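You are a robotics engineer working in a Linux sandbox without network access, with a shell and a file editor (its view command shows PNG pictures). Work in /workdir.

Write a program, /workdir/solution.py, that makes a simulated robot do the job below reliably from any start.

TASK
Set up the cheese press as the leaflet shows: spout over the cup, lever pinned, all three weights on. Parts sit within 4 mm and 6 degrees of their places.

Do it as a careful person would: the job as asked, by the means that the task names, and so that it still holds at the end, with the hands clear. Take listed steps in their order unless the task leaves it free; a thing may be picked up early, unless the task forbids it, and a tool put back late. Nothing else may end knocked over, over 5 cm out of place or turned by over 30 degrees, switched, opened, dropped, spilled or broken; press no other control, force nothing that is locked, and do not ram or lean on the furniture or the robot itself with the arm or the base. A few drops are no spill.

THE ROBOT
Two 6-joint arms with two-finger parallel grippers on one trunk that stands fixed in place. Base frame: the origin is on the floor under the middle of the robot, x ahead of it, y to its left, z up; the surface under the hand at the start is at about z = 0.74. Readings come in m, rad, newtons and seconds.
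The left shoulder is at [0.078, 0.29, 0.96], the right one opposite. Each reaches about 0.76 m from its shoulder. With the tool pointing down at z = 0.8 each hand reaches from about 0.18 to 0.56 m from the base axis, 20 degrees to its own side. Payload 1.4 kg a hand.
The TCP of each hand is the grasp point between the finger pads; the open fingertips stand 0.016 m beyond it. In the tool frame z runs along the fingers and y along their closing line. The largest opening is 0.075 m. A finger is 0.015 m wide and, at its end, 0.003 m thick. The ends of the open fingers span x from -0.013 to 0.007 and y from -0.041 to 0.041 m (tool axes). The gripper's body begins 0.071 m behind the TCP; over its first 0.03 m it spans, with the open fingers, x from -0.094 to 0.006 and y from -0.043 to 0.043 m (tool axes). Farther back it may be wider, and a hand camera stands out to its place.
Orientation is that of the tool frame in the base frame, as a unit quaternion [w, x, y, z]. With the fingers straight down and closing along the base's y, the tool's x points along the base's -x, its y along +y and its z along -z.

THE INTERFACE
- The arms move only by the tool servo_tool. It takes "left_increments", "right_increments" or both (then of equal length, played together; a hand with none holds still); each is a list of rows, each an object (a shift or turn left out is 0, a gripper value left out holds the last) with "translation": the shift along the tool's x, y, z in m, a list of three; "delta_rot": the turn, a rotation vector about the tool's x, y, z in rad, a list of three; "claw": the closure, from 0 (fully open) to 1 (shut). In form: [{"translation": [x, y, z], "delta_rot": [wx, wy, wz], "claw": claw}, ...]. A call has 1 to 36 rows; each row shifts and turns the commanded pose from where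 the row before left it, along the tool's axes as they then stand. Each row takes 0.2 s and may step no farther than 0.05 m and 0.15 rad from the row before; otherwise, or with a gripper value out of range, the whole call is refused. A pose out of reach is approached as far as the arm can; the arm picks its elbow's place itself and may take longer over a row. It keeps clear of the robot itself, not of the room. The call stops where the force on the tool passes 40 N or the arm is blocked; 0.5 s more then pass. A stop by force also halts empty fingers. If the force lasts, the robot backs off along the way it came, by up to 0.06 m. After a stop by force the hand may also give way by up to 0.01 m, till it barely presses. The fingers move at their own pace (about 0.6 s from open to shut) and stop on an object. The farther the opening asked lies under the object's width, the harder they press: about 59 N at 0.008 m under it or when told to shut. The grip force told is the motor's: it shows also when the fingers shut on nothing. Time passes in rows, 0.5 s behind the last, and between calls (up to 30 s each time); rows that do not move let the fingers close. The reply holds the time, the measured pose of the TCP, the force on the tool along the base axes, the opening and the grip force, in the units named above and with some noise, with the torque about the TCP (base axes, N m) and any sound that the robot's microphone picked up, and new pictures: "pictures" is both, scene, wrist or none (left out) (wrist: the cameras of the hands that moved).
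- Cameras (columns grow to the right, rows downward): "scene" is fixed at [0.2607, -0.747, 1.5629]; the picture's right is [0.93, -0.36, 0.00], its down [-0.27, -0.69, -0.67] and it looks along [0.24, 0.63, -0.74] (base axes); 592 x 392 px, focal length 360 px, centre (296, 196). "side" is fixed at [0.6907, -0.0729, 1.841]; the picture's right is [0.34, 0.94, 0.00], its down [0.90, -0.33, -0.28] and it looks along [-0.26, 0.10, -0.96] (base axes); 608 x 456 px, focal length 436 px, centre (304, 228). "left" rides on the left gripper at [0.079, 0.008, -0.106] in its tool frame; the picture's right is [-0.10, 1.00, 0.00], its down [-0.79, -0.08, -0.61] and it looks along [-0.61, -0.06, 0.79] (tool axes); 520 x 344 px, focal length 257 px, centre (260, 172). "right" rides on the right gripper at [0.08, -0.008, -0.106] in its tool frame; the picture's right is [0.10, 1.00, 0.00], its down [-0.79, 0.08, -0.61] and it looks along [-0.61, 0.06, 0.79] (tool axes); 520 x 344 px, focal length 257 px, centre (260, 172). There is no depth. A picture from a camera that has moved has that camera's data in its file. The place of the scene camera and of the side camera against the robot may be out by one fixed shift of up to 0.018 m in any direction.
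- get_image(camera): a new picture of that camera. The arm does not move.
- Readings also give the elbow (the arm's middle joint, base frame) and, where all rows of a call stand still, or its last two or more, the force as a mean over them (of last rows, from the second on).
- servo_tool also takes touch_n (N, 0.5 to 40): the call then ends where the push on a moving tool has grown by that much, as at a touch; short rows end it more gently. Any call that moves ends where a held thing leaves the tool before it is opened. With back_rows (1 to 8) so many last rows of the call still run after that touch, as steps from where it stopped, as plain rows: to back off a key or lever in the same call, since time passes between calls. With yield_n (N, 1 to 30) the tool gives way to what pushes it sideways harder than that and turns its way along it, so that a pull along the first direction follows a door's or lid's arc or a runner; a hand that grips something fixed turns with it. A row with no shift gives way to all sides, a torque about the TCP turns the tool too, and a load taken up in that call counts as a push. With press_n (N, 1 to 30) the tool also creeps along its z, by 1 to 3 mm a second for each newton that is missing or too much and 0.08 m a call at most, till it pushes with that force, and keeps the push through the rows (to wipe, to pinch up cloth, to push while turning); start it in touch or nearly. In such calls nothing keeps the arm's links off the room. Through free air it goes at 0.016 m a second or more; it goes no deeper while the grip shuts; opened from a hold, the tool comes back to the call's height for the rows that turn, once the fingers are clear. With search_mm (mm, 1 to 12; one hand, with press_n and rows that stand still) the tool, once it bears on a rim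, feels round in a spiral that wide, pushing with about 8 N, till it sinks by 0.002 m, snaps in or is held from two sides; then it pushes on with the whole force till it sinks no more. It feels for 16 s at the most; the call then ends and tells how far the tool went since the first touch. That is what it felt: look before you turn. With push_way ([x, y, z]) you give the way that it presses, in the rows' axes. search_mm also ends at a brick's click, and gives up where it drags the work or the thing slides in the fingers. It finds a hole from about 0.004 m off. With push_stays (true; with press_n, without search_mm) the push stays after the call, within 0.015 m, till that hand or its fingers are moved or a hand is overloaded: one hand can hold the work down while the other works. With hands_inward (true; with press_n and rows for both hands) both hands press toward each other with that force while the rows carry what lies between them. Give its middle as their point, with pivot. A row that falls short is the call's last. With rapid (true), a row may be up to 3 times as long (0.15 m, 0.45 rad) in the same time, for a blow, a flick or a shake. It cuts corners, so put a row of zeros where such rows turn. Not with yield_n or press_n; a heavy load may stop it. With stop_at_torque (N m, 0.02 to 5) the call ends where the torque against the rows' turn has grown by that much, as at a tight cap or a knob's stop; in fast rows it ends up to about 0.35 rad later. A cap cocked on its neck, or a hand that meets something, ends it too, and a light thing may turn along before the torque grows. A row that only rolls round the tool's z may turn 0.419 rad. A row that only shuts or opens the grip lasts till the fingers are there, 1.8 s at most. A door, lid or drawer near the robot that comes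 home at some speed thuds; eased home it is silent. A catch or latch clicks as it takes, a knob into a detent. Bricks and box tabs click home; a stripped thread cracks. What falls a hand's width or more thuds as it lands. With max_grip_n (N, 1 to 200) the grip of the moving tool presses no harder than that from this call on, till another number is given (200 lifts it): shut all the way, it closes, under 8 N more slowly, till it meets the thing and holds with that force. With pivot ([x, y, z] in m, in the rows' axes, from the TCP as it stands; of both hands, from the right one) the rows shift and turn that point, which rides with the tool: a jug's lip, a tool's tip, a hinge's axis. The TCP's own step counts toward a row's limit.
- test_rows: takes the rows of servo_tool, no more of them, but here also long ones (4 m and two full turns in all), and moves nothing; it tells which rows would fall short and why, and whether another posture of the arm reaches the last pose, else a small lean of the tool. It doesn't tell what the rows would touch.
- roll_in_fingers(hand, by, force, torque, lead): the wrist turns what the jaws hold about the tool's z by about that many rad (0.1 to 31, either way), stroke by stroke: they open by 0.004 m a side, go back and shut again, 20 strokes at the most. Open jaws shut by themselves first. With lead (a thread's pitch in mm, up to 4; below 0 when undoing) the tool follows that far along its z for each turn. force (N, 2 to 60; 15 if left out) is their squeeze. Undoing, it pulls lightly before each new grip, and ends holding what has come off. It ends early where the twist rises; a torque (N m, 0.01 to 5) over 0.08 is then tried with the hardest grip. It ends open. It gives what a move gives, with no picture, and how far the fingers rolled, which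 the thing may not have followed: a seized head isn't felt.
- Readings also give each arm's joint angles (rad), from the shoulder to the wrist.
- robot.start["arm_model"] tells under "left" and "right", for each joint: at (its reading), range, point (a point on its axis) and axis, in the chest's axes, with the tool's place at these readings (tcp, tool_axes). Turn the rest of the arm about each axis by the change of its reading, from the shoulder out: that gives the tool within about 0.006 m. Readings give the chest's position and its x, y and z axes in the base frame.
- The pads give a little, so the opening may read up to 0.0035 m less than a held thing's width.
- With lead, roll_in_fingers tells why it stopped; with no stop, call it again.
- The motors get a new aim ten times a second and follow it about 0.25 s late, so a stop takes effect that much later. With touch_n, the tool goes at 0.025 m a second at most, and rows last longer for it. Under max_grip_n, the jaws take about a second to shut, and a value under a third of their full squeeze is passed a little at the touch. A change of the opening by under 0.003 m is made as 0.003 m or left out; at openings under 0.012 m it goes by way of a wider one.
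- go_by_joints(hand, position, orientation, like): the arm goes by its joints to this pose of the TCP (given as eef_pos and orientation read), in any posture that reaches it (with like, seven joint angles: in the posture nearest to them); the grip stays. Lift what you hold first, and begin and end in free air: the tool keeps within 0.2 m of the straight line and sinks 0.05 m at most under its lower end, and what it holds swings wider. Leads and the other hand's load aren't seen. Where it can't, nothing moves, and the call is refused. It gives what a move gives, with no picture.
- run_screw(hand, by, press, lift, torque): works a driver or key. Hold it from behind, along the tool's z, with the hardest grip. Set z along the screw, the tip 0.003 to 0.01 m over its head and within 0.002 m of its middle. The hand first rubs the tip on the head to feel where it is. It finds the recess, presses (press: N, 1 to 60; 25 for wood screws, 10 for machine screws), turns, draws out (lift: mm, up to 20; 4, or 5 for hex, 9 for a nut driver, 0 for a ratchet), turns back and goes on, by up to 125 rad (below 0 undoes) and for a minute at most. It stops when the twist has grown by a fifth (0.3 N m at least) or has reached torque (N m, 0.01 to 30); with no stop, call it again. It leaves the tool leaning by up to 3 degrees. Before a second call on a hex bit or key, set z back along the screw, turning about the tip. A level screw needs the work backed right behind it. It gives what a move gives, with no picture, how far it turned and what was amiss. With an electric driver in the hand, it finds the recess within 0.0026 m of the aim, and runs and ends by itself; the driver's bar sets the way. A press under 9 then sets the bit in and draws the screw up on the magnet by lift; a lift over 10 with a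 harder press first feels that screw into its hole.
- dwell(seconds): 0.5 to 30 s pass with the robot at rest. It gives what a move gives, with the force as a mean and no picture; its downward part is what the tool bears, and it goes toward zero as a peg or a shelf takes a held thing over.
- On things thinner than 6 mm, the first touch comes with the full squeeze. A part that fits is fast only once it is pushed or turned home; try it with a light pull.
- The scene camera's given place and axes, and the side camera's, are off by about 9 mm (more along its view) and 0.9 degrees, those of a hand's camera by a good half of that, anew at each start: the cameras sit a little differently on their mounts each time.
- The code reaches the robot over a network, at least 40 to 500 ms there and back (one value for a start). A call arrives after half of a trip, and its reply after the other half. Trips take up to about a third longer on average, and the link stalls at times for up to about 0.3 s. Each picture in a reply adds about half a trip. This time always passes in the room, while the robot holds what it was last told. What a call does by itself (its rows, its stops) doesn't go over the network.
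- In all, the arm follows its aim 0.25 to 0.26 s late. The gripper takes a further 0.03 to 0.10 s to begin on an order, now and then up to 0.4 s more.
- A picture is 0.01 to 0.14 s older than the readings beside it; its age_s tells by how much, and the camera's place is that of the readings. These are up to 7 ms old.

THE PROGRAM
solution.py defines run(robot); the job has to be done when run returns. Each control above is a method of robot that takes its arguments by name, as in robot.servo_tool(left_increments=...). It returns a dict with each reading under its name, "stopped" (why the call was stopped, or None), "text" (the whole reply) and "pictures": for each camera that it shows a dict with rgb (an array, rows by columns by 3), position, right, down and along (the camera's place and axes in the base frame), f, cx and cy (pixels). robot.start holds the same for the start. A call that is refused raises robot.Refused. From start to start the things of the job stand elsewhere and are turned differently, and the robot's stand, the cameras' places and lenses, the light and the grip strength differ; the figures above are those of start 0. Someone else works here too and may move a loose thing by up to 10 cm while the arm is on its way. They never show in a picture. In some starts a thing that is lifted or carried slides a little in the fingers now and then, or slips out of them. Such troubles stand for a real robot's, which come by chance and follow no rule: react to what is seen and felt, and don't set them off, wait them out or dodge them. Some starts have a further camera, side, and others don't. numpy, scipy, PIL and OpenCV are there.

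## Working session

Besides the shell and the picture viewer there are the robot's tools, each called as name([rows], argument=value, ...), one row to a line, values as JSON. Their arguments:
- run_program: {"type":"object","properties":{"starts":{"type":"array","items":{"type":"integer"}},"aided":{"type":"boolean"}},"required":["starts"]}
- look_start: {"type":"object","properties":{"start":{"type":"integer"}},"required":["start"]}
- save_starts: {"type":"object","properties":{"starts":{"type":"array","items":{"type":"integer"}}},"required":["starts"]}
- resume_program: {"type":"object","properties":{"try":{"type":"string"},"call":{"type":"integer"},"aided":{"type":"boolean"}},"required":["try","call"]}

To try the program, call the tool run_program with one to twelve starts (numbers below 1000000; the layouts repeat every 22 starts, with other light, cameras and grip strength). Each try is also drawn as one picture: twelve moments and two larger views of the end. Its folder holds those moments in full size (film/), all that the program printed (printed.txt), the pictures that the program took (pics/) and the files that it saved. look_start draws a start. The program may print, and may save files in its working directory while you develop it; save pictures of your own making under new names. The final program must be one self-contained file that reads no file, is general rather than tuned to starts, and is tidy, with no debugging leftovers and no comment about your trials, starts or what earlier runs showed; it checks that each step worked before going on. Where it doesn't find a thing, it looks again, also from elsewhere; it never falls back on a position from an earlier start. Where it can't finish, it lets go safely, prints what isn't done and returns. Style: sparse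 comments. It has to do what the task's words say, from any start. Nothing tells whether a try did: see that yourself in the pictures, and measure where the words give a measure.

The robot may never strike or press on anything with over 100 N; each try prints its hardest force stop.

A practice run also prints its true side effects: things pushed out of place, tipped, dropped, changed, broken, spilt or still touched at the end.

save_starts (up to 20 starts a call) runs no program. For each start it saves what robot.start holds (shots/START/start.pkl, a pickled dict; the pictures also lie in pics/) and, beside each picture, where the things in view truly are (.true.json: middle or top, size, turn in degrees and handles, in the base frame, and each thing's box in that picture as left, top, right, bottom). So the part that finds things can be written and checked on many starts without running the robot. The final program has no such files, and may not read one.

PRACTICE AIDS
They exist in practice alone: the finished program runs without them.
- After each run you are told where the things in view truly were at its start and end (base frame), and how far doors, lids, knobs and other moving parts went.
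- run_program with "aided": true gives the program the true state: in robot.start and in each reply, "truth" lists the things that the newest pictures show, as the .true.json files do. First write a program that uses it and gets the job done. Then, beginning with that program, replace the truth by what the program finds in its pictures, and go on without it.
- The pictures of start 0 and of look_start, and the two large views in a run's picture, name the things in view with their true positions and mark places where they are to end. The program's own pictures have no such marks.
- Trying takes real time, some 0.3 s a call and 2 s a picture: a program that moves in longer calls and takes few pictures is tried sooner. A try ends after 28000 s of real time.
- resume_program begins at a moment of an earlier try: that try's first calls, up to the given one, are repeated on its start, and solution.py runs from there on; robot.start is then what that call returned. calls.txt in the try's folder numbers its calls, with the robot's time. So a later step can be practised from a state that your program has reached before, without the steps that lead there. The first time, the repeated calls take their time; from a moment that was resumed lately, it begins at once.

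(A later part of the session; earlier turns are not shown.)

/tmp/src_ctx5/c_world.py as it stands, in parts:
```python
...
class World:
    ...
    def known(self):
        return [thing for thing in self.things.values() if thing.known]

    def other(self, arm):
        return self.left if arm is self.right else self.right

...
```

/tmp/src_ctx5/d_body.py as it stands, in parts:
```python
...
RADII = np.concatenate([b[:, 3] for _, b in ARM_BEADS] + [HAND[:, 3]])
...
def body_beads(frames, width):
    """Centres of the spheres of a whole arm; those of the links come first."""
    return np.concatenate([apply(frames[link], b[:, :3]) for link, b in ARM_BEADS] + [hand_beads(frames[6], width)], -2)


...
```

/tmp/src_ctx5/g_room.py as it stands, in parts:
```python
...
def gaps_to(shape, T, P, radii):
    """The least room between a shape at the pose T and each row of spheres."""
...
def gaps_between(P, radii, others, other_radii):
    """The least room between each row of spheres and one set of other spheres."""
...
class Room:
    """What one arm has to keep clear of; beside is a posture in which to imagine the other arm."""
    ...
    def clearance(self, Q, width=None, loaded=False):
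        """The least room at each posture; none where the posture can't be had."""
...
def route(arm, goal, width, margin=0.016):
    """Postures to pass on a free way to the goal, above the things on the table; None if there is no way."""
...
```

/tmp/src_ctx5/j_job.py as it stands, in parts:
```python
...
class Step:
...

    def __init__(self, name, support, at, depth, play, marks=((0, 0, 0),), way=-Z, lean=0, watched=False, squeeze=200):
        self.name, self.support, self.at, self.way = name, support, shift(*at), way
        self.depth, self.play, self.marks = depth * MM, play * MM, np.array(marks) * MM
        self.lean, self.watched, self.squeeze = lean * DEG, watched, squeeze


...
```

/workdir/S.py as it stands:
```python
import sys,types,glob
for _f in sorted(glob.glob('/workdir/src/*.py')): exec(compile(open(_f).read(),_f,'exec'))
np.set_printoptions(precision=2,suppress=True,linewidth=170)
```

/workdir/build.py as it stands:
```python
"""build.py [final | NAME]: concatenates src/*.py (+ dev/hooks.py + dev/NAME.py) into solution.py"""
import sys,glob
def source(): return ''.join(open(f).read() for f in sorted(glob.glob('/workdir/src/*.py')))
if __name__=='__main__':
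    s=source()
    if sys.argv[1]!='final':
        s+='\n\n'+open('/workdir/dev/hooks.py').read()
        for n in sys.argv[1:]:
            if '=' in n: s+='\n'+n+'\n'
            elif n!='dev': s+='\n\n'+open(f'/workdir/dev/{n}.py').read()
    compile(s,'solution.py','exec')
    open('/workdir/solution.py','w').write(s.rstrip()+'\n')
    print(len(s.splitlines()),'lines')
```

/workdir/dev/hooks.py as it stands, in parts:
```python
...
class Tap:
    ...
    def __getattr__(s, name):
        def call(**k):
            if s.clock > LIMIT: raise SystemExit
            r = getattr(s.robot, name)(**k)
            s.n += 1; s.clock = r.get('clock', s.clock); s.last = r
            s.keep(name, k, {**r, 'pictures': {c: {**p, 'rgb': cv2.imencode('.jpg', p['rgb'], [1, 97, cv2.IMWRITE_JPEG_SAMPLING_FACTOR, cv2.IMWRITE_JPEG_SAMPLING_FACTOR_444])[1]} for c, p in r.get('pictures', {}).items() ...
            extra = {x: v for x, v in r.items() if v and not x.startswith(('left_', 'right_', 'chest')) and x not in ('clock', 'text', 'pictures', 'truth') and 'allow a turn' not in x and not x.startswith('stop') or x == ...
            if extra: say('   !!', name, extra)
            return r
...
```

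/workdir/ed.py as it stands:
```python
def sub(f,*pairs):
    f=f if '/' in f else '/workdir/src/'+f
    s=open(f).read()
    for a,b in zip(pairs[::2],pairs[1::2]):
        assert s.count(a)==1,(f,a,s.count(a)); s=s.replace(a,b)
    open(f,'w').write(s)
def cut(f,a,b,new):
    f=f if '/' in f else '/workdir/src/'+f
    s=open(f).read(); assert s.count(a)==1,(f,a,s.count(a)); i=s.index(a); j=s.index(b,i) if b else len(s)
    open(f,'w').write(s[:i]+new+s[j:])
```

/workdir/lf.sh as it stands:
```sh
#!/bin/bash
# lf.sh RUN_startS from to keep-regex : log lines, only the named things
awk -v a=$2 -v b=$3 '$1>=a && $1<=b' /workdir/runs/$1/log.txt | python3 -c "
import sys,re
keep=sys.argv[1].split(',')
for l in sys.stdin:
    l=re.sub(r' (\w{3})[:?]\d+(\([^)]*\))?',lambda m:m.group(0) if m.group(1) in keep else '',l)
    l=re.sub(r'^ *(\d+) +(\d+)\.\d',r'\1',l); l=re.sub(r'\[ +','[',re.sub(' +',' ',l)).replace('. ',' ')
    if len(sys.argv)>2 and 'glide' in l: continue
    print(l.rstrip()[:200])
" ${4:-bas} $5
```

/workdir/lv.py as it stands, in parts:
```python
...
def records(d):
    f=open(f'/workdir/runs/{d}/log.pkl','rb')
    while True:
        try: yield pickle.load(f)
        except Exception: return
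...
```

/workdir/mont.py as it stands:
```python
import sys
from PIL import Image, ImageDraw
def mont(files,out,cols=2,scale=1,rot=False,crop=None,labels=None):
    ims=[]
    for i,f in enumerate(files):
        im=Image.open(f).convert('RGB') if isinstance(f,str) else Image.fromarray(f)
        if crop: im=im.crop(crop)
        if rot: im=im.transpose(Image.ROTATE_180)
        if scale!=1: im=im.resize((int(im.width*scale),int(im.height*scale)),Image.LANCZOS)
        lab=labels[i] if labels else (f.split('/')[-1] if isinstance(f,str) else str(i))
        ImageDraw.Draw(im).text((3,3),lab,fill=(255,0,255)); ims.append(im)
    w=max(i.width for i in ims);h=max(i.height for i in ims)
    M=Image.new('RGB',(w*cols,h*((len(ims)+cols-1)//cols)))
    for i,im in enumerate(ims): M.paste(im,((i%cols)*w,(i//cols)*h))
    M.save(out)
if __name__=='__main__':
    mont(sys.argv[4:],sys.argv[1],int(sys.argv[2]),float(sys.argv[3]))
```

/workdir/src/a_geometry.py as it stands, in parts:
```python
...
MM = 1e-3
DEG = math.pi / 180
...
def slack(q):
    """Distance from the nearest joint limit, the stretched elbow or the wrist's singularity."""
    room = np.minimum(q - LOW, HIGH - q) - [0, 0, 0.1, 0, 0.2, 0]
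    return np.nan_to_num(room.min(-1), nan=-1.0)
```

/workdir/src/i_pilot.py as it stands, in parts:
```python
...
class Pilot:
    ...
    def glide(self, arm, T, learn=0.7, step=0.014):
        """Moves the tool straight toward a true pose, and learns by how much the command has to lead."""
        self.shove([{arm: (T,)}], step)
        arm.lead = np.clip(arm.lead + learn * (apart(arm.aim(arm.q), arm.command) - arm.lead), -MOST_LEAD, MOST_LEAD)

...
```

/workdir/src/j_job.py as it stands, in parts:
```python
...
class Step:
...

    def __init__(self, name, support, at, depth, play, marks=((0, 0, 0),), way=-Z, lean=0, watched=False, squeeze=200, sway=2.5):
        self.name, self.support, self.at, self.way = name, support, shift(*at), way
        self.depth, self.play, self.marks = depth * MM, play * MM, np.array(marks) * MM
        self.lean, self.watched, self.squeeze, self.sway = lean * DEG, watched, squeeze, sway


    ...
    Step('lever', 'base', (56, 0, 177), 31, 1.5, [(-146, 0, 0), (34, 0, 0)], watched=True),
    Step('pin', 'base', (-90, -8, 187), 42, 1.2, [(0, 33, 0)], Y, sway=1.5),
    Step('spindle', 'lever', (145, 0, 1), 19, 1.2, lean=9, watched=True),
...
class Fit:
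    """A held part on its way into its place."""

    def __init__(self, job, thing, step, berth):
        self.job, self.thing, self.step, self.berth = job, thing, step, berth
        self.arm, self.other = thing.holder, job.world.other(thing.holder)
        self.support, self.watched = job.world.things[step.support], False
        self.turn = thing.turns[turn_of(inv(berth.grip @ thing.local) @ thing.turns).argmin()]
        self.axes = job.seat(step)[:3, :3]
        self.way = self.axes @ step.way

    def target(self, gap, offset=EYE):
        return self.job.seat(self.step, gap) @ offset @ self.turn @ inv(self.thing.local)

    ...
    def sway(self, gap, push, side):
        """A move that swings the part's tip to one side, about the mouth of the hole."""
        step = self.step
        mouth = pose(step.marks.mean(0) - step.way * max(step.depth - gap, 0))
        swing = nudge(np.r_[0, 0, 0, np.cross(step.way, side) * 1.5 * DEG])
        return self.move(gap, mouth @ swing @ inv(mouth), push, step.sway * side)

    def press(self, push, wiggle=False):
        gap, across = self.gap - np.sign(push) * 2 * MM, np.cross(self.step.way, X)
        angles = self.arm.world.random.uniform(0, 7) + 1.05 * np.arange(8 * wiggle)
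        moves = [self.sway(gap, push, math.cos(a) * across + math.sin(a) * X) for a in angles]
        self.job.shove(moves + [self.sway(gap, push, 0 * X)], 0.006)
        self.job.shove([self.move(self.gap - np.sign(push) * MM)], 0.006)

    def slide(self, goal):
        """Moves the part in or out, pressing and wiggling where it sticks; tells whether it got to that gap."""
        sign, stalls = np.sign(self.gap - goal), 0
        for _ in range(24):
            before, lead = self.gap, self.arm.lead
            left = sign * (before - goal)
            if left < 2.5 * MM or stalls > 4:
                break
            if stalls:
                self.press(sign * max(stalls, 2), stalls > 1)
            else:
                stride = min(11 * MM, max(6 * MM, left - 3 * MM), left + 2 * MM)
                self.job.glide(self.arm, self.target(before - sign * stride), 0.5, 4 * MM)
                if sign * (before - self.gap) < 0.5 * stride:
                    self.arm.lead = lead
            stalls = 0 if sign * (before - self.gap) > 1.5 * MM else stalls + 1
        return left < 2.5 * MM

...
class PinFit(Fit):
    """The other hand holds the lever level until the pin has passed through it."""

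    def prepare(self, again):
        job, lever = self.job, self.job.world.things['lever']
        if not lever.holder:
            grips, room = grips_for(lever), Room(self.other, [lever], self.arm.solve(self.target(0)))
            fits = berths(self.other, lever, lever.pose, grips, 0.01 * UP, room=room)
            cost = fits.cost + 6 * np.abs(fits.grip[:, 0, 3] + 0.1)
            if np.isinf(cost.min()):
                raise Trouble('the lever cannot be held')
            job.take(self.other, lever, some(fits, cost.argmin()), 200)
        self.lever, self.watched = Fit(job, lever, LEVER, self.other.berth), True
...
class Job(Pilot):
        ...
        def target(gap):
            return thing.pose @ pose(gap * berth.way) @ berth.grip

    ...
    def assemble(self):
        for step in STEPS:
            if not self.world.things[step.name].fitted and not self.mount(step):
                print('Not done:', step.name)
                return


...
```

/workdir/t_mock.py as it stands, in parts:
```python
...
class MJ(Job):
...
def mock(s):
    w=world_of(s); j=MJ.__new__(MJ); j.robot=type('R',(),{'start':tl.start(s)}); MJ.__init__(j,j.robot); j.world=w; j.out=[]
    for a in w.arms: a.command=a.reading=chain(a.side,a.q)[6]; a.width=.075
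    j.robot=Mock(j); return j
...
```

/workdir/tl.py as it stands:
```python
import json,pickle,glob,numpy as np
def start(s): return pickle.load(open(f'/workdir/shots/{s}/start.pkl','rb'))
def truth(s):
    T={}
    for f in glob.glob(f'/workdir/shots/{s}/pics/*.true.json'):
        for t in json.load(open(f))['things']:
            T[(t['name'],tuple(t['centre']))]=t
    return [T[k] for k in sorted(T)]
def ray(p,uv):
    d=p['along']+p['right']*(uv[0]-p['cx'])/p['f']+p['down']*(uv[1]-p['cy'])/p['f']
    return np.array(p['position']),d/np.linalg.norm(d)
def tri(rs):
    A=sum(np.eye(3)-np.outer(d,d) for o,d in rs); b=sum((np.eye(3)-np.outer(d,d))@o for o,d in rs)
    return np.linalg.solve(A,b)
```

```bash
cd /workdir && python - <<'E'
from ed import *
sub('/workdir/dev/hooks.py',"s.clock = r.get('clock', s.clock); s.last = r","s.clock = r.get('clock', s.clock); s.last = {**s.last, **r}")
sub('j_job.py',"""                self.press(sign * max(stalls, 2), stalls > 1)
            else:
                stride = min(11 * MM, max(6 * MM, left - 3 * MM), left + 2 * MM)
                self.job.glide(self.arm, self.target(before - sign * stride), 0.5, 4 * MM)
                if sign * (before - self.gap) < 0.5 * stride:
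                    self.arm.lead = lead
            stalls = 0 if sign * (before - self.gap) > 1.5 * MM else stalls + 1
""","""                self.press(sign * max(stalls, 2), stalls > 1)
                stalls = 0 if sign * (before - self.gap) > 1.5 * MM else stalls + 1
            else:
                stride = min(self.stride, max(6 * MM, left - 3 * MM), left + 2 * MM)
                self.job.glide(self.arm, self.target(before - sign * stride), 0.5, 4 * MM)
                if sign * (before - self.gap) < 0.4 * stride:
                    self.arm.lead, stalls = lead, 1
""","""    \"\"\"A held part on its way into its place.\"\"\"
""","""    \"\"\"A held part on its way into its place.\"\"\"

    stride, nudging = 11 * MM, 2.5
""","""until the pin has passed through it.\"\"\"
""","""until the pin has passed through it.\"\"\"

    stride, nudging = 8 * MM, 1.5
""","step.sway * side","self.nudging * side",", squeeze=200, sway=2.5):",", squeeze=200):",
"self.lean, self.watched, self.squeeze, self.sway = lean * DEG, watched, squeeze, sway","self.lean, self.watched, self.squeeze = lean * DEG, watched, squeeze",", Y, sway=1.5),",", Y),")
E
python build.py dev LIMIT=1300; cat v/mock_a.txt v/mock_b.txt | tail -8
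```

```text
2325 lines
Not done: pin
L14 405s cpu 113 left ['pin'] | unknown rack | TROUBLE pin: no free way @travel<park<advance
L15 785s cpu 19 left [] | unknown rack
Not done: post
L16 160s cpu 4 left ['post'] | unknown rack | TROUBLE post: no way to grip it @plan<advance
L17 648s cpu 20 left [] | unknown rack
Not done: pin
L18 464s cpu 115 left ['pin'] | unknown rack | TROUBLE pin: no free way @travel<park<advance
```

resume_program(try="012_start0", call=473, aided=true)

```text
start 0: the program ran to its end; ended at 941 s after 191 calls; force stops 0; side effects: none; picture: runs/015_start0/film.png
truly, at the start (base frame, m): cheese press base middle [0.456, 0.08, 0.844], turned -93.0 degrees; whey cup middle [0.269, 0.141, 0.757], turned 34.0 degrees; drip pan middle [0.362, 0.351, 0.75], turned -96.0 degrees; curd mold middle [0.565, 0.394, 0.77], turned -19.0 degrees; follower middle [0.263, -0.025, 0.757], turned -35.0 degrees; guide post middle [0.659, -0.431, 0.831], turned -35.0 degrees; cross bar middle [0.355, -0.249, 0.749], turned -84.0 degrees; plunger middle [0.581, -0.417, 0.78], turned 13.0 degrees; press lever middle [0.431, -0.242, 0.75], turned -86.0 degrees; pivot pin middle [0.259, 0.057, 0.749], turned -86.0 degrees; weight spindle middle [0.568, -0.108, 0.78], turned 150.0 degrees; iron weight middle [0.252, -0.152, 0.748], turned -16.0 degrees; iron weight middle [0.267, -0.25, 0.748], turned -92.0 degrees; iron weight middle [0.281, -0.43, 0.748], turned -65.0 degrees
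truly, at the end (base frame, m): cheese press base middle [0.456, 0.08, 0.844], turned -93.0 degrees; whey cup middle [0.373, 0.085, 0.763], turned 60.0 degrees; drip pan middle [0.469, 0.078, 0.798], turned -93.0 degrees; curd mold middle [0.489, 0.077, 0.822], turned -57.0 degrees; follower middle [0.49, 0.077, 0.847], turned -6.0 degrees; guide post middle [0.483, -0.012, 0.857], turned 87.0 degrees; cross bar middle [0.488, 0.078, 0.889], turned -93.0 degrees; plunger middle [0.488, 0.078, 0.903], turned 87.0 degrees; press lever middle [0.484, 0.022, 0.925], turned -93.0 degrees; pivot pin middle [0.484, 0.168, 0.928], turned -93.0 degrees; weight spindle middle [0.476, -0.123, 0.954], turned 106.0 degrees; iron weight middle [0.477, -0.123, 0.958], turned -93.0 degrees; iron weight middle [0.476, -0.122, 0.942], turned -138.0 degrees; iron weight middle [0.475, -0.125, 0.973], turned -53.0 degrees; leaflet middle [0.776, -0.06, 0.873], turned -86.0 degrees
```

View /workdir/runs/015_start0/film.png

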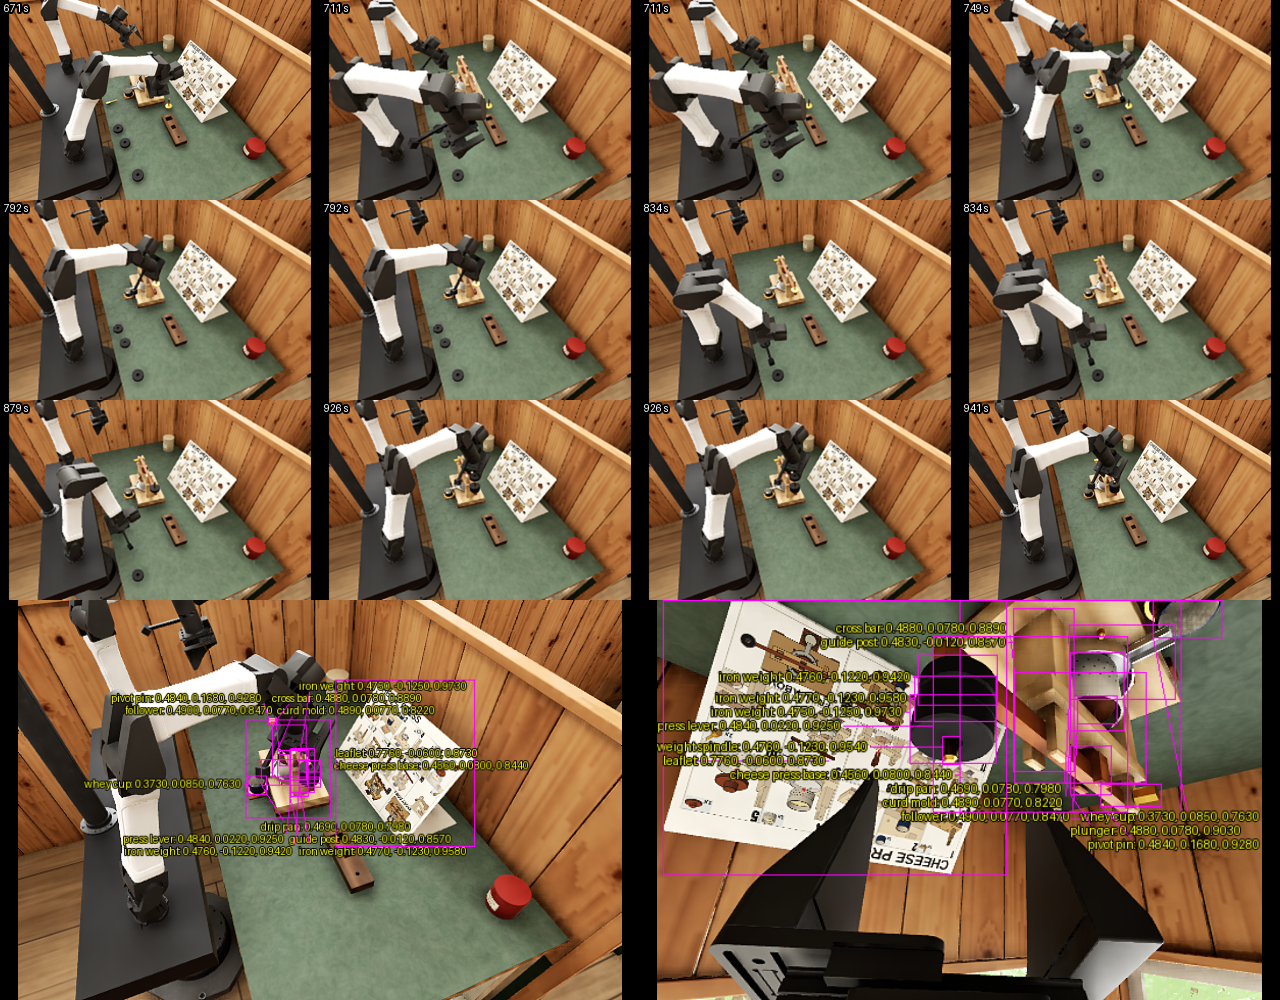

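```bash
cd /workdir; ./lf.sh 015_start0 520 700 pin,lev,spi,wei noglide | grep -vE 'travel|grip |shove' | cut -c1-150 | head -90; cat v/mock_a.txt v/mock_b.txt | tail -12
```

```text
522 look l lev:79(4.9 -9.6 -0.4) pin:86(3.6 -9.8 0.2)
523 look r lev:90(4.3 -9.3 0.2) pin?0(3.6 -9.8 0.2)
530 press (np.float64(2.0), False) gap 30.0 off [0.1 0.1 -0.1 1.9 13 -5.7] F [-1.5 0.5 0.7]
532 press (np.float64(2.0), True) gap 21.6 off [-0 -0.6 0.9 6.9 -1.2 -2.5] F [-2.6 1.1 -0.5]
533 slide True gap 18.3 off [-0 -0.3 -0.3 6.6 1.1 -1.2] F [-2.6 0.3 0.3]
538 slide True gap 2.3 off [-0.1 -0.4 0.3 2.5 -5.6 0.4] F [-1.4 -0.6 -0.1]
540 press (1.5,) gap -0.1 off [0 -0.3 -0 1.6 6.5 -0.4] F [-0.7 0.3 1 ]
542 look l lev:88(4.8 -10.2 -0.8) pin:93(2.9 -10.3 -0.6)
543 look r lev:76(3.3 -10.1 -0.8) pin?0(3.0 -10.3 -0.6)
543 enter True gap 0.6 off [-0 -0.4 -0.5 -1.5 2.2 1.3] F [-0.4 -0.6 0.1]
547 look l lev:83(3.5 -10.3 0.2) pin:93(3.9 -10.4 -1.0)
548 look r lev:68(3.3 -10.3 0.2) pin:81(3.9 -10.4 -0.8)
548 misfit pin 1.1 mm 2.1 deg
548 DONE pin
548 STEP spindle
548 plan spindle: fit cost 0.1 right (0.574 -0.122 0.789) pitch 45
549 TAKE spindle right
551 look r lev:72(3.8 -10.4 0.6) spi:83(3.7 -11.5 -0.3)
553 look r spi:78(3.7 -11.4 -0.4)
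557 look r spi:75(3.1 -11.8 -0.7)
557 plan spindle: fit cost 0.0 right (0.568 -0.122 0.821) pitch 44
557 FIT spindle right
559 look r lev:91(4.2 -10.4 0.6) spi:75(3.0 -11.0 1.2)
562 look r lev:87(4.1 -10.4 0.8) spi:77(3.0 -10.9 0.5)
563 look l lev:91(3.6 -11.4 1.1) spi:76(3.8 -10.8 -0.0) wei:95(2.1 -10.9 -0.3) wei:95(2.2 -12.5 -0.3)
567 tip_in True gap 7.1 off [2.6 -3.9 -0.2 62.7 78.3 -1.1] F [0.3 -0.5 -0.5]
568 slide True gap -0.4 off [1.6 0.1 -0 7.9 11 2.5] F [-0.1 -0.1 -0.8]
570 press (1.5,) gap -2.7 off [1.4 -0.2 -0 4 -5.4 -1.3] F [0.9 0.9 1.5]
572 look r lev:86(3.7 -11.2 0.9) spi:69(3.3 -10.9 0.6)
573 look l lev:91(3.6 -10.7 0.2) spi:73(4.1 -10.6 -0.1) wei:89(2.1 -10.9 -0.3) wei:96(2.2 -12.5 -0.3)
573 enter True gap 0.1 off [-0.4 0 -0 0.5 -14.2 -10.6] F [0.4 -0.3 -0.9]
577 look r lev:91(3.9 -10.4 0.2) spi:78(3.9 -10.7 0.4)
578 look l lev:87(4.0 -10.4 0.1) spi:77(4.1 -11.0 0.6) wei:90(2.1 -10.9 -0.3) wei:97(2.2 -12.5 -0.3)
578 misfit spindle 0.8 mm 1.7 deg
578 DONE spindle
578 STEP weight 1
578 plan weight 1: fit cost 1.1 right (0.269 -0.267 0.758) pitch 45
579 TAKE weight 1 right
581 look r lev:80(3.9 -10.4 -0.3) wei:87(2.3 -10.9 -0.3) wei:95(3.2 -11.1 -0.1)
583 look r lev:76(3.9 -10.3 -0.3) wei:90(2.3 -10.9 -0.3) wei:91(3.2 -11.1 -0.1)
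587 look r lev:82(3.9 -10.3 -0.3) wei:78(2.0 -10.7 -0.2) wei:93(3.1 -11.0 -0.0)
587 plan weight 1: fit cost 0.4 right (0.267 -0.266 0.800) pitch 45
587 FIT weight 1 right
589 look r lev:89(3.9 -10.3 -0.3) spi:84(3.6 -10.6 -0.4) wei:90(3.8 -10.3 1.9)
591 look r lev:90(3.9 -10.3 -0.3) spi:78(3.7 -10.6 -0.4) wei:90(3.7 -10.3 2.0)
601 slide True gap 0.2 off [0.5 0.8 -0 5.2 -4.1 2.2] F [-0.3 0.1 -1 ]
603 press (1.5,) gap -0.2 off [1 0.9 -0 7.1 -8.7 -0.2] F [-0.9 -1.7 -0.5]
605 look r lev:76(2.9 -10.4 0.7) spi:79(2.9 -10.7 1.0) wei:85(3.4 -10.3 0.7)
605 enter True gap -0.8 off [0.2 1.3 -0.1 10.8 -17.6 0.4] F [-0.8 -0.9 -1.4]
609 look r lev:80(3.9 -10.5 0.7) spi:86(3.8 -10.8 2.0) wei:88(4.0 -10.5 1.6)
609 misfit weight 1 1.5 mm 0.7 deg
609 DONE weight 1
609 STEP weight 2
609 plan weight 2: fit cost 1.2 right (0.256 -0.169 0.759) pitch 45
609 TAKE weight 2 right
611 look r lev:61(3.9 -10.6 0.6) wei:91(3.1 -10.9 0.0)
613 look r wei:89(3.1 -10.8 0.0)
618 look r lev:64(3.8 -10.5 0.7) wei:97(2.9 -10.8 1.2)
618 plan weight 2: fit cost 0.5 right (0.252 -0.168 0.800) pitch 45
618 FIT weight 2 right
620 look r lev:83(3.8 -10.6 0.7) spi:78(3.9 -10.9 2.0) wei:91(4.0 -10.7 1.6) wei:89(3.8 -10.4 1.8)
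622 look r lev:89(3.8 -10.6 0.7) spi:78(3.9 -10.9 2.0) wei:87(4.3 -10.5 1.6) wei:92(4.6 -10.0 2.7)
629 slide True gap 2.3 off [-0.8 0.5 0 -2.7 1.7 3 ] F [-1.9 -1 -2.9]
631 press (1.5,) gap -0.0 off [0.6 1.2 -0 3 -1.9 1 ] F [1.9 -0.4 -0.1]
633 look r lev:87(3.8 -10.6 0.7) spi:88(3.9 -11.0 2.0) wei:82(4.2 -10.6 1.7) wei:85(3.3 -10.9 1.7)
633 enter True gap 0.2 off [0.3 1 -0 3 -8 -0.7] F [-0.4 0.4 -0.9]
637 look r lev:87(3.8 -10.6 1.7) spi:83(3.9 -11.0 3.0) wei:90(4.4 -9.9 2.2)
637 misfit weight 2 1.3 mm 0.4 deg
637 DONE weight 2
637 STEP weight 3
637 plan weight 3: fit cost 1.9 right (0.280 -0.444 0.760) pitch 30
637 TAKE weight 3 right
639 look r wei:91(2.6 -12.3 -0.2)
641 look r wei:92(2.6 -12.3 -0.2)
647 look r wei:91(3.0 -12.6 1.2)
647 plan weight 3: fit cost 0.6 right (0.277 -0.441 0.800) pitch 30
647 FIT weight 3 right
649 look r lev:85(3.8 -10.8 1.6) spi:72(3.3 -11.9 2.9) wei:80(4.5 -10.1 1.8) wei:87(4.7 -10.1 2.2)
652 look r lev:87(3.8 -10.8 1.6) spi:67(3.4 -11.8 2.9) wei:85(4.6 -10.0 1.8) wei:86(4.7 -10.4 3.0)
656 slide True gap 2.0 off [-0.2 0.7 0 -1.6 4.9 0.5] F [1.6 0.7 -1.4]
658 press (1.5,) gap -0.2 off [-0.8 0.4 -0 -0.7 -7 -1.4] F [0.1 -0.3 -2.2]
660 look r lev:85(4.8 -10.8 1.5) spi:85(4.9 -11.8 3.1) wei:91(6.0 -10.8 2.5) wei:83(5.5 -10.1 1.8) wei:66(6.1 -10.7 2.0)
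660 enter True gap 0.4 off [0.2 0.3 0 -3.7 -3.5 -27.6] F [-0.4 -0.2 -3.2]
664 look r lev:78(4.7 -10.9 1.5) spi:67(3.9 -12.6 3.4) wei:81(5.5 -10.2 2.7) wei:68(6.3 -10.0 2.8)
664 misfit weight 3 1.9 mm 0.5 deg
664 DONE weight 3
664 END cpu 22 mem 286
L13 332s cpu 10 left ['plunger'] | unknown rack | TROUBLE plunger: no way to grip it @plan<advance
Not done: pin
L14 405s cpu 113 left ['pin'] | unknown rack | TROUBLE pin: no free way @travel<park<advance
L15 785s cpu 19 left [] | unknown rack
Not done: post
L16 160s cpu 4 left ['post'] | unknown rack | TROUBLE post: no way to grip it @plan<advance
L17 648s cpu 20 left [] | unknown rack
Not done: pin
L18 464s cpu 115 left ['pin'] | unknown rack | TROUBLE pin: no free way @travel<park<advance
L19 672s cpu 19 left [] | unknown rack
L20 735s cpu 17 left [] | unknown rack
L21 708s cpu 20 left [] | unknown rack
```

```bash
cd /workdir; cat v/mock_a.txt | tail -3; export OMP_NUM_THREADS=1 OPENBLAS_NUM_THREADS=1; cat > /tmp/dbg1.py <<'E'
import sys; sys.path.insert(0,'/workdir')
from t_mock import *
j=mock(int(sys.argv[1]))
class Stop(BaseException): pass
def rec(s,t,e):
    if t.name=='pin': raise Stop
MJ.recover=rec
try: j.assemble()
except Stop: pass
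w=j.world
for a in w.arms:
    T=a.tool; print(a.name,a.q,T[:3,3],'pitch',np.arccos(-T[2,2])/DEG,'slack',slack(a.q),'clear',Room(a).clearance(a.q[None],.075)*1e3,Room(a).clearance(a.q[None])*1e3,'home',Room(a).clearance(a.home[None],.075)*1e3, bool(route(a,a.home,.075)))
    P=body_beads(a.links,.075); o=w.other(a)
    print({t.name:round(float(gaps_to(t.shape,t.pose,P,RADII))*1e3) for t in w.known() if gaps_to(t.shape,t.pose,P,RADII)<.03}, gaps_between(P[None],RADII,body_beads(o.links,o.width),RADII))
E
for L in 6 14; do python /tmp/dbg1.py $L & done; wait
```

```text
Not done: pin
L10 458s cpu 106 left ['pin'] | unknown rack | TROUBLE pin: no free way @travel<park<advance
L11 690s cpu 18 left [] | unknown rack
left [ 0.98  1.07  1.42 -0.91  2.57 -1.56] [ 0.52 -0.09  0.93] pitch 90.03675932895449 slack 0.332748746402234 clear [18.15] [18.16] home [29.] False
{'post': 25, 'bar': 18} [0.04]
right [ 0.5   0.57  1.28  0.21  0.73 -1.66] [0.55 0.07 1.07] pitch 71.50792920473377 slack 0.3967796662065557 clear [34.15] [34.15] home [29.] True
{} [0.11]
left [ 1.13  1.19  1.15 -0.76  2.65 -1.55] [ 0.47 -0.17  0.93] pitch 90.03100850165784 slack 0.2563027746305357 clear [18.27] [18.27] home [29.] False
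{'post': 25, 'bar': 18} [0.04]
right [ 0.85  0.54  1.38  0.27  1.79 -1.38] [0.51 0.09 1.02] pitch 55.47236809215972 slack 0.6740347011929462 clear [29.] [29.] home [29.] True
{} [0.04]
```

```bash
cd /workdir && export OMP_NUM_THREADS=1 OPENBLAS_NUM_THREADS=1; python - <<'E'
from t_plan import *
for s in (13,16,18,6,4,7,9,2):
    print('L',s,'; '.join('%s %s y%.0f t%.0f'%(t['name'].split()[-1],np.round(t['centre'],3),t['yaw'],t['tilt']) for t in tl.truth(s) if t['tilt'] or s in (13,6) and t['name'].split()[-1] in ('plunger','base','weight','spindle') or s in (16,18) and t['name'].split()[-1] in ('bar','lever')))
E
python - <<'E'
import sys; sys.path.insert(0,'/workdir')
import cv2,numpy as np,glob
ims=[]
for s in (13,16,18,6):
    f=glob.glob(f'/workdir/shots/{s}/pics/*scene.png')[0]; im=cv2.imread(f); im=cv2.resize(im,(740,490)); cv2.putText(im,str(s),(5,25),0,.9,(0,255,255),2); ims.append(im)
cv2.imwrite('/workdir/v/m.png',np.vstack([np.hstack(ims[:2]),np.hstack(ims[2:])]))
E
```

```text
L 13 base [ 0.6  -0.01  0.84] y-90 t0; weight [ 0.4  -0.36  0.75] y-84 t0; weight [0.43 0.11 0.75] y-35 t0; weight [ 0.45 -0.5   0.75] y-146 t0; plunger [ 0.77 -0.03  0.78] y29 t0; spindle [ 0.76 -0.22  0.78] y85 t0
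L 16 bar [ 0.53 -0.42  0.75] y-89 t0; post [ 0.54 -0.43  0.78] y-180 t92; lever [ 0.58 -0.39  0.75] y-90 t0; spindle [ 0.45 -0.45  0.77] y-54 t46
L 18 bar [ 0.44 -0.19  0.75] y-93 t0; post [ 0.45 -0.09  0.78] y0 t92; lever [ 0.49 -0.18  0.75] y-90 t0
L 6 base [0.54 0.05 0.84] y-89 t0; weight [ 0.38 -0.14  0.75] y52 t0; weight [ 0.39 -0.46  0.75] y47 t0; weight [ 0.54 -0.13  0.75] y178 t0; plunger [ 0.62 -0.38  0.78] y-120 t0; spindle [ 0.67 -0.45  0.78] y-160 t0
L 4 spindle [ 0.68 -0.33  0.75] y-84 t105
L 7 spindle [ 0.68 -0.28  0.75] y72 t105
L 9 spindle [ 0.62 -0.22  0.75] y-42 t105
L 2 
```

View /workdir/v/m.png

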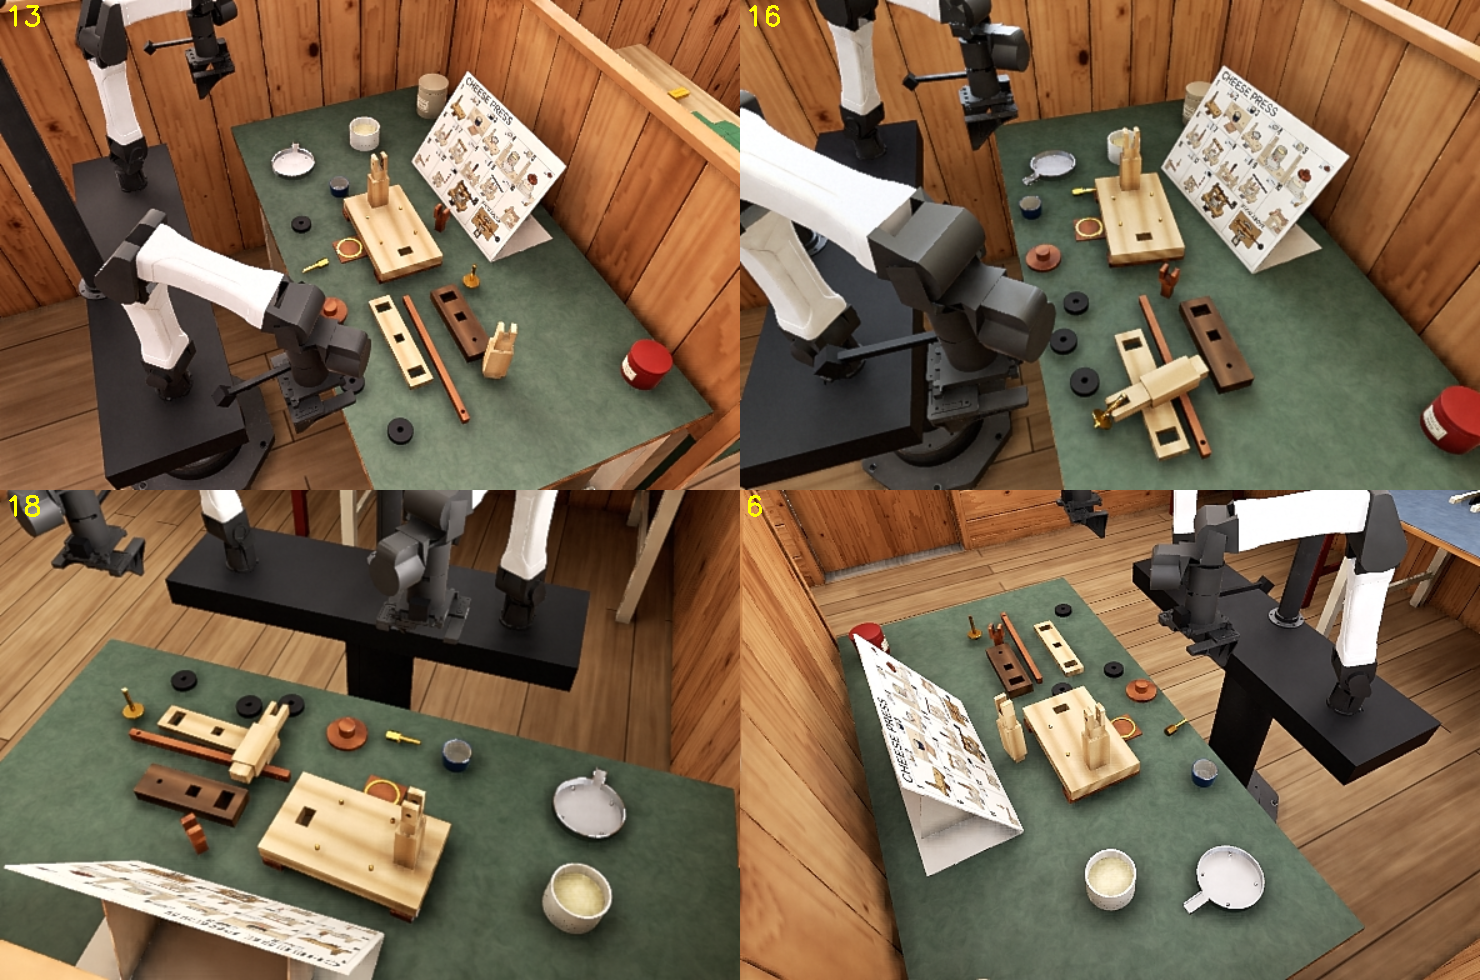

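```bash
cd /workdir && grep -h -E "grip (left|right) 0.0" runs/009_start*/log.txt | awk '{print $7}' | tr '\n' ' '; echo; grep -h -B1 -A12 'left the tool' runs/009_start1/log.txt | cut -c1-220 | head -30; python - <<'E'
from lv import *
for r in records('009_start1'):
    if r[1]=='servo_tool' and r[3]['stopped']: print(r[0],r[3]['left_width'],r[3]['right_width'],r[3]['stopped'])
E
```

```text
52.8 3.6 3.6 30.4 45.5 51.5 21.1 52.5 3.4 4.0 51.9 3.2 4.2 30.4 21.4 51.4 51.4 53.0 3.5 3.9 30.0 33.5 
 120  222.9   FIT mold left
 121  224.8    !! servo_tool {'stopped': 'stopped in row 4 (left hand): the held thing left the tool; the commanded pose is now the measured one', 'stopped in row 4 (left hand)': 'the held thing left the tool; the comman
 121  224.8   TROUBLE mold: stopped in row 4 (left hand): the held thing left the tool; the commanded pose is now the measured one
 121  224.8   plan mold: fit cost 0.1 left (0.501 0.293 0.895) pitch 28 
 121  224.8   FIT mold left
 122  231.2     travel left (0.540 0.090 0.877) pitch 30 
 123  231.2     look l bas:84(-2.9 -1.1 -0.4) lea:95 rac:70 pan:81(-2.4 -1.4 -0.4) mol?30(59.9 -180.6 77.2) pos:61(-3.2 0.4 -0.1) lev:78(-1.8 -2.4 -0.2) 
 123  231.2   TROUBLE mold: it is not seen in the hand
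 123  231.2   plan mold: fit cost 0.1 left (0.541 0.088 0.877) pitch 30 
 123  231.2   FIT mold left
 124  232.7     travel left (0.541 0.088 0.879) pitch 30 
 125  232.7     look l bas:81(-3.0 -1.0 -0.4) lea:95 rac:70 pan:82(-2.4 -1.4 -0.4) mol?35(60.6 -181.0 78.7) pos:59(-3.2 0.4 -0.1) lev:73(-1.8 -2.5 -0.2) 
 125  232.7   TROUBLE mold: it is not seen in the hand
 125  232.7   plan mold: fit cost 0.1 left (0.541 0.088 0.879) pitch 30 
 125  232.7   FIT mold left
121 0.0 0.075 stopped in row 4 (left hand): the held thing left the tool; the commanded pose is now the measured one
```

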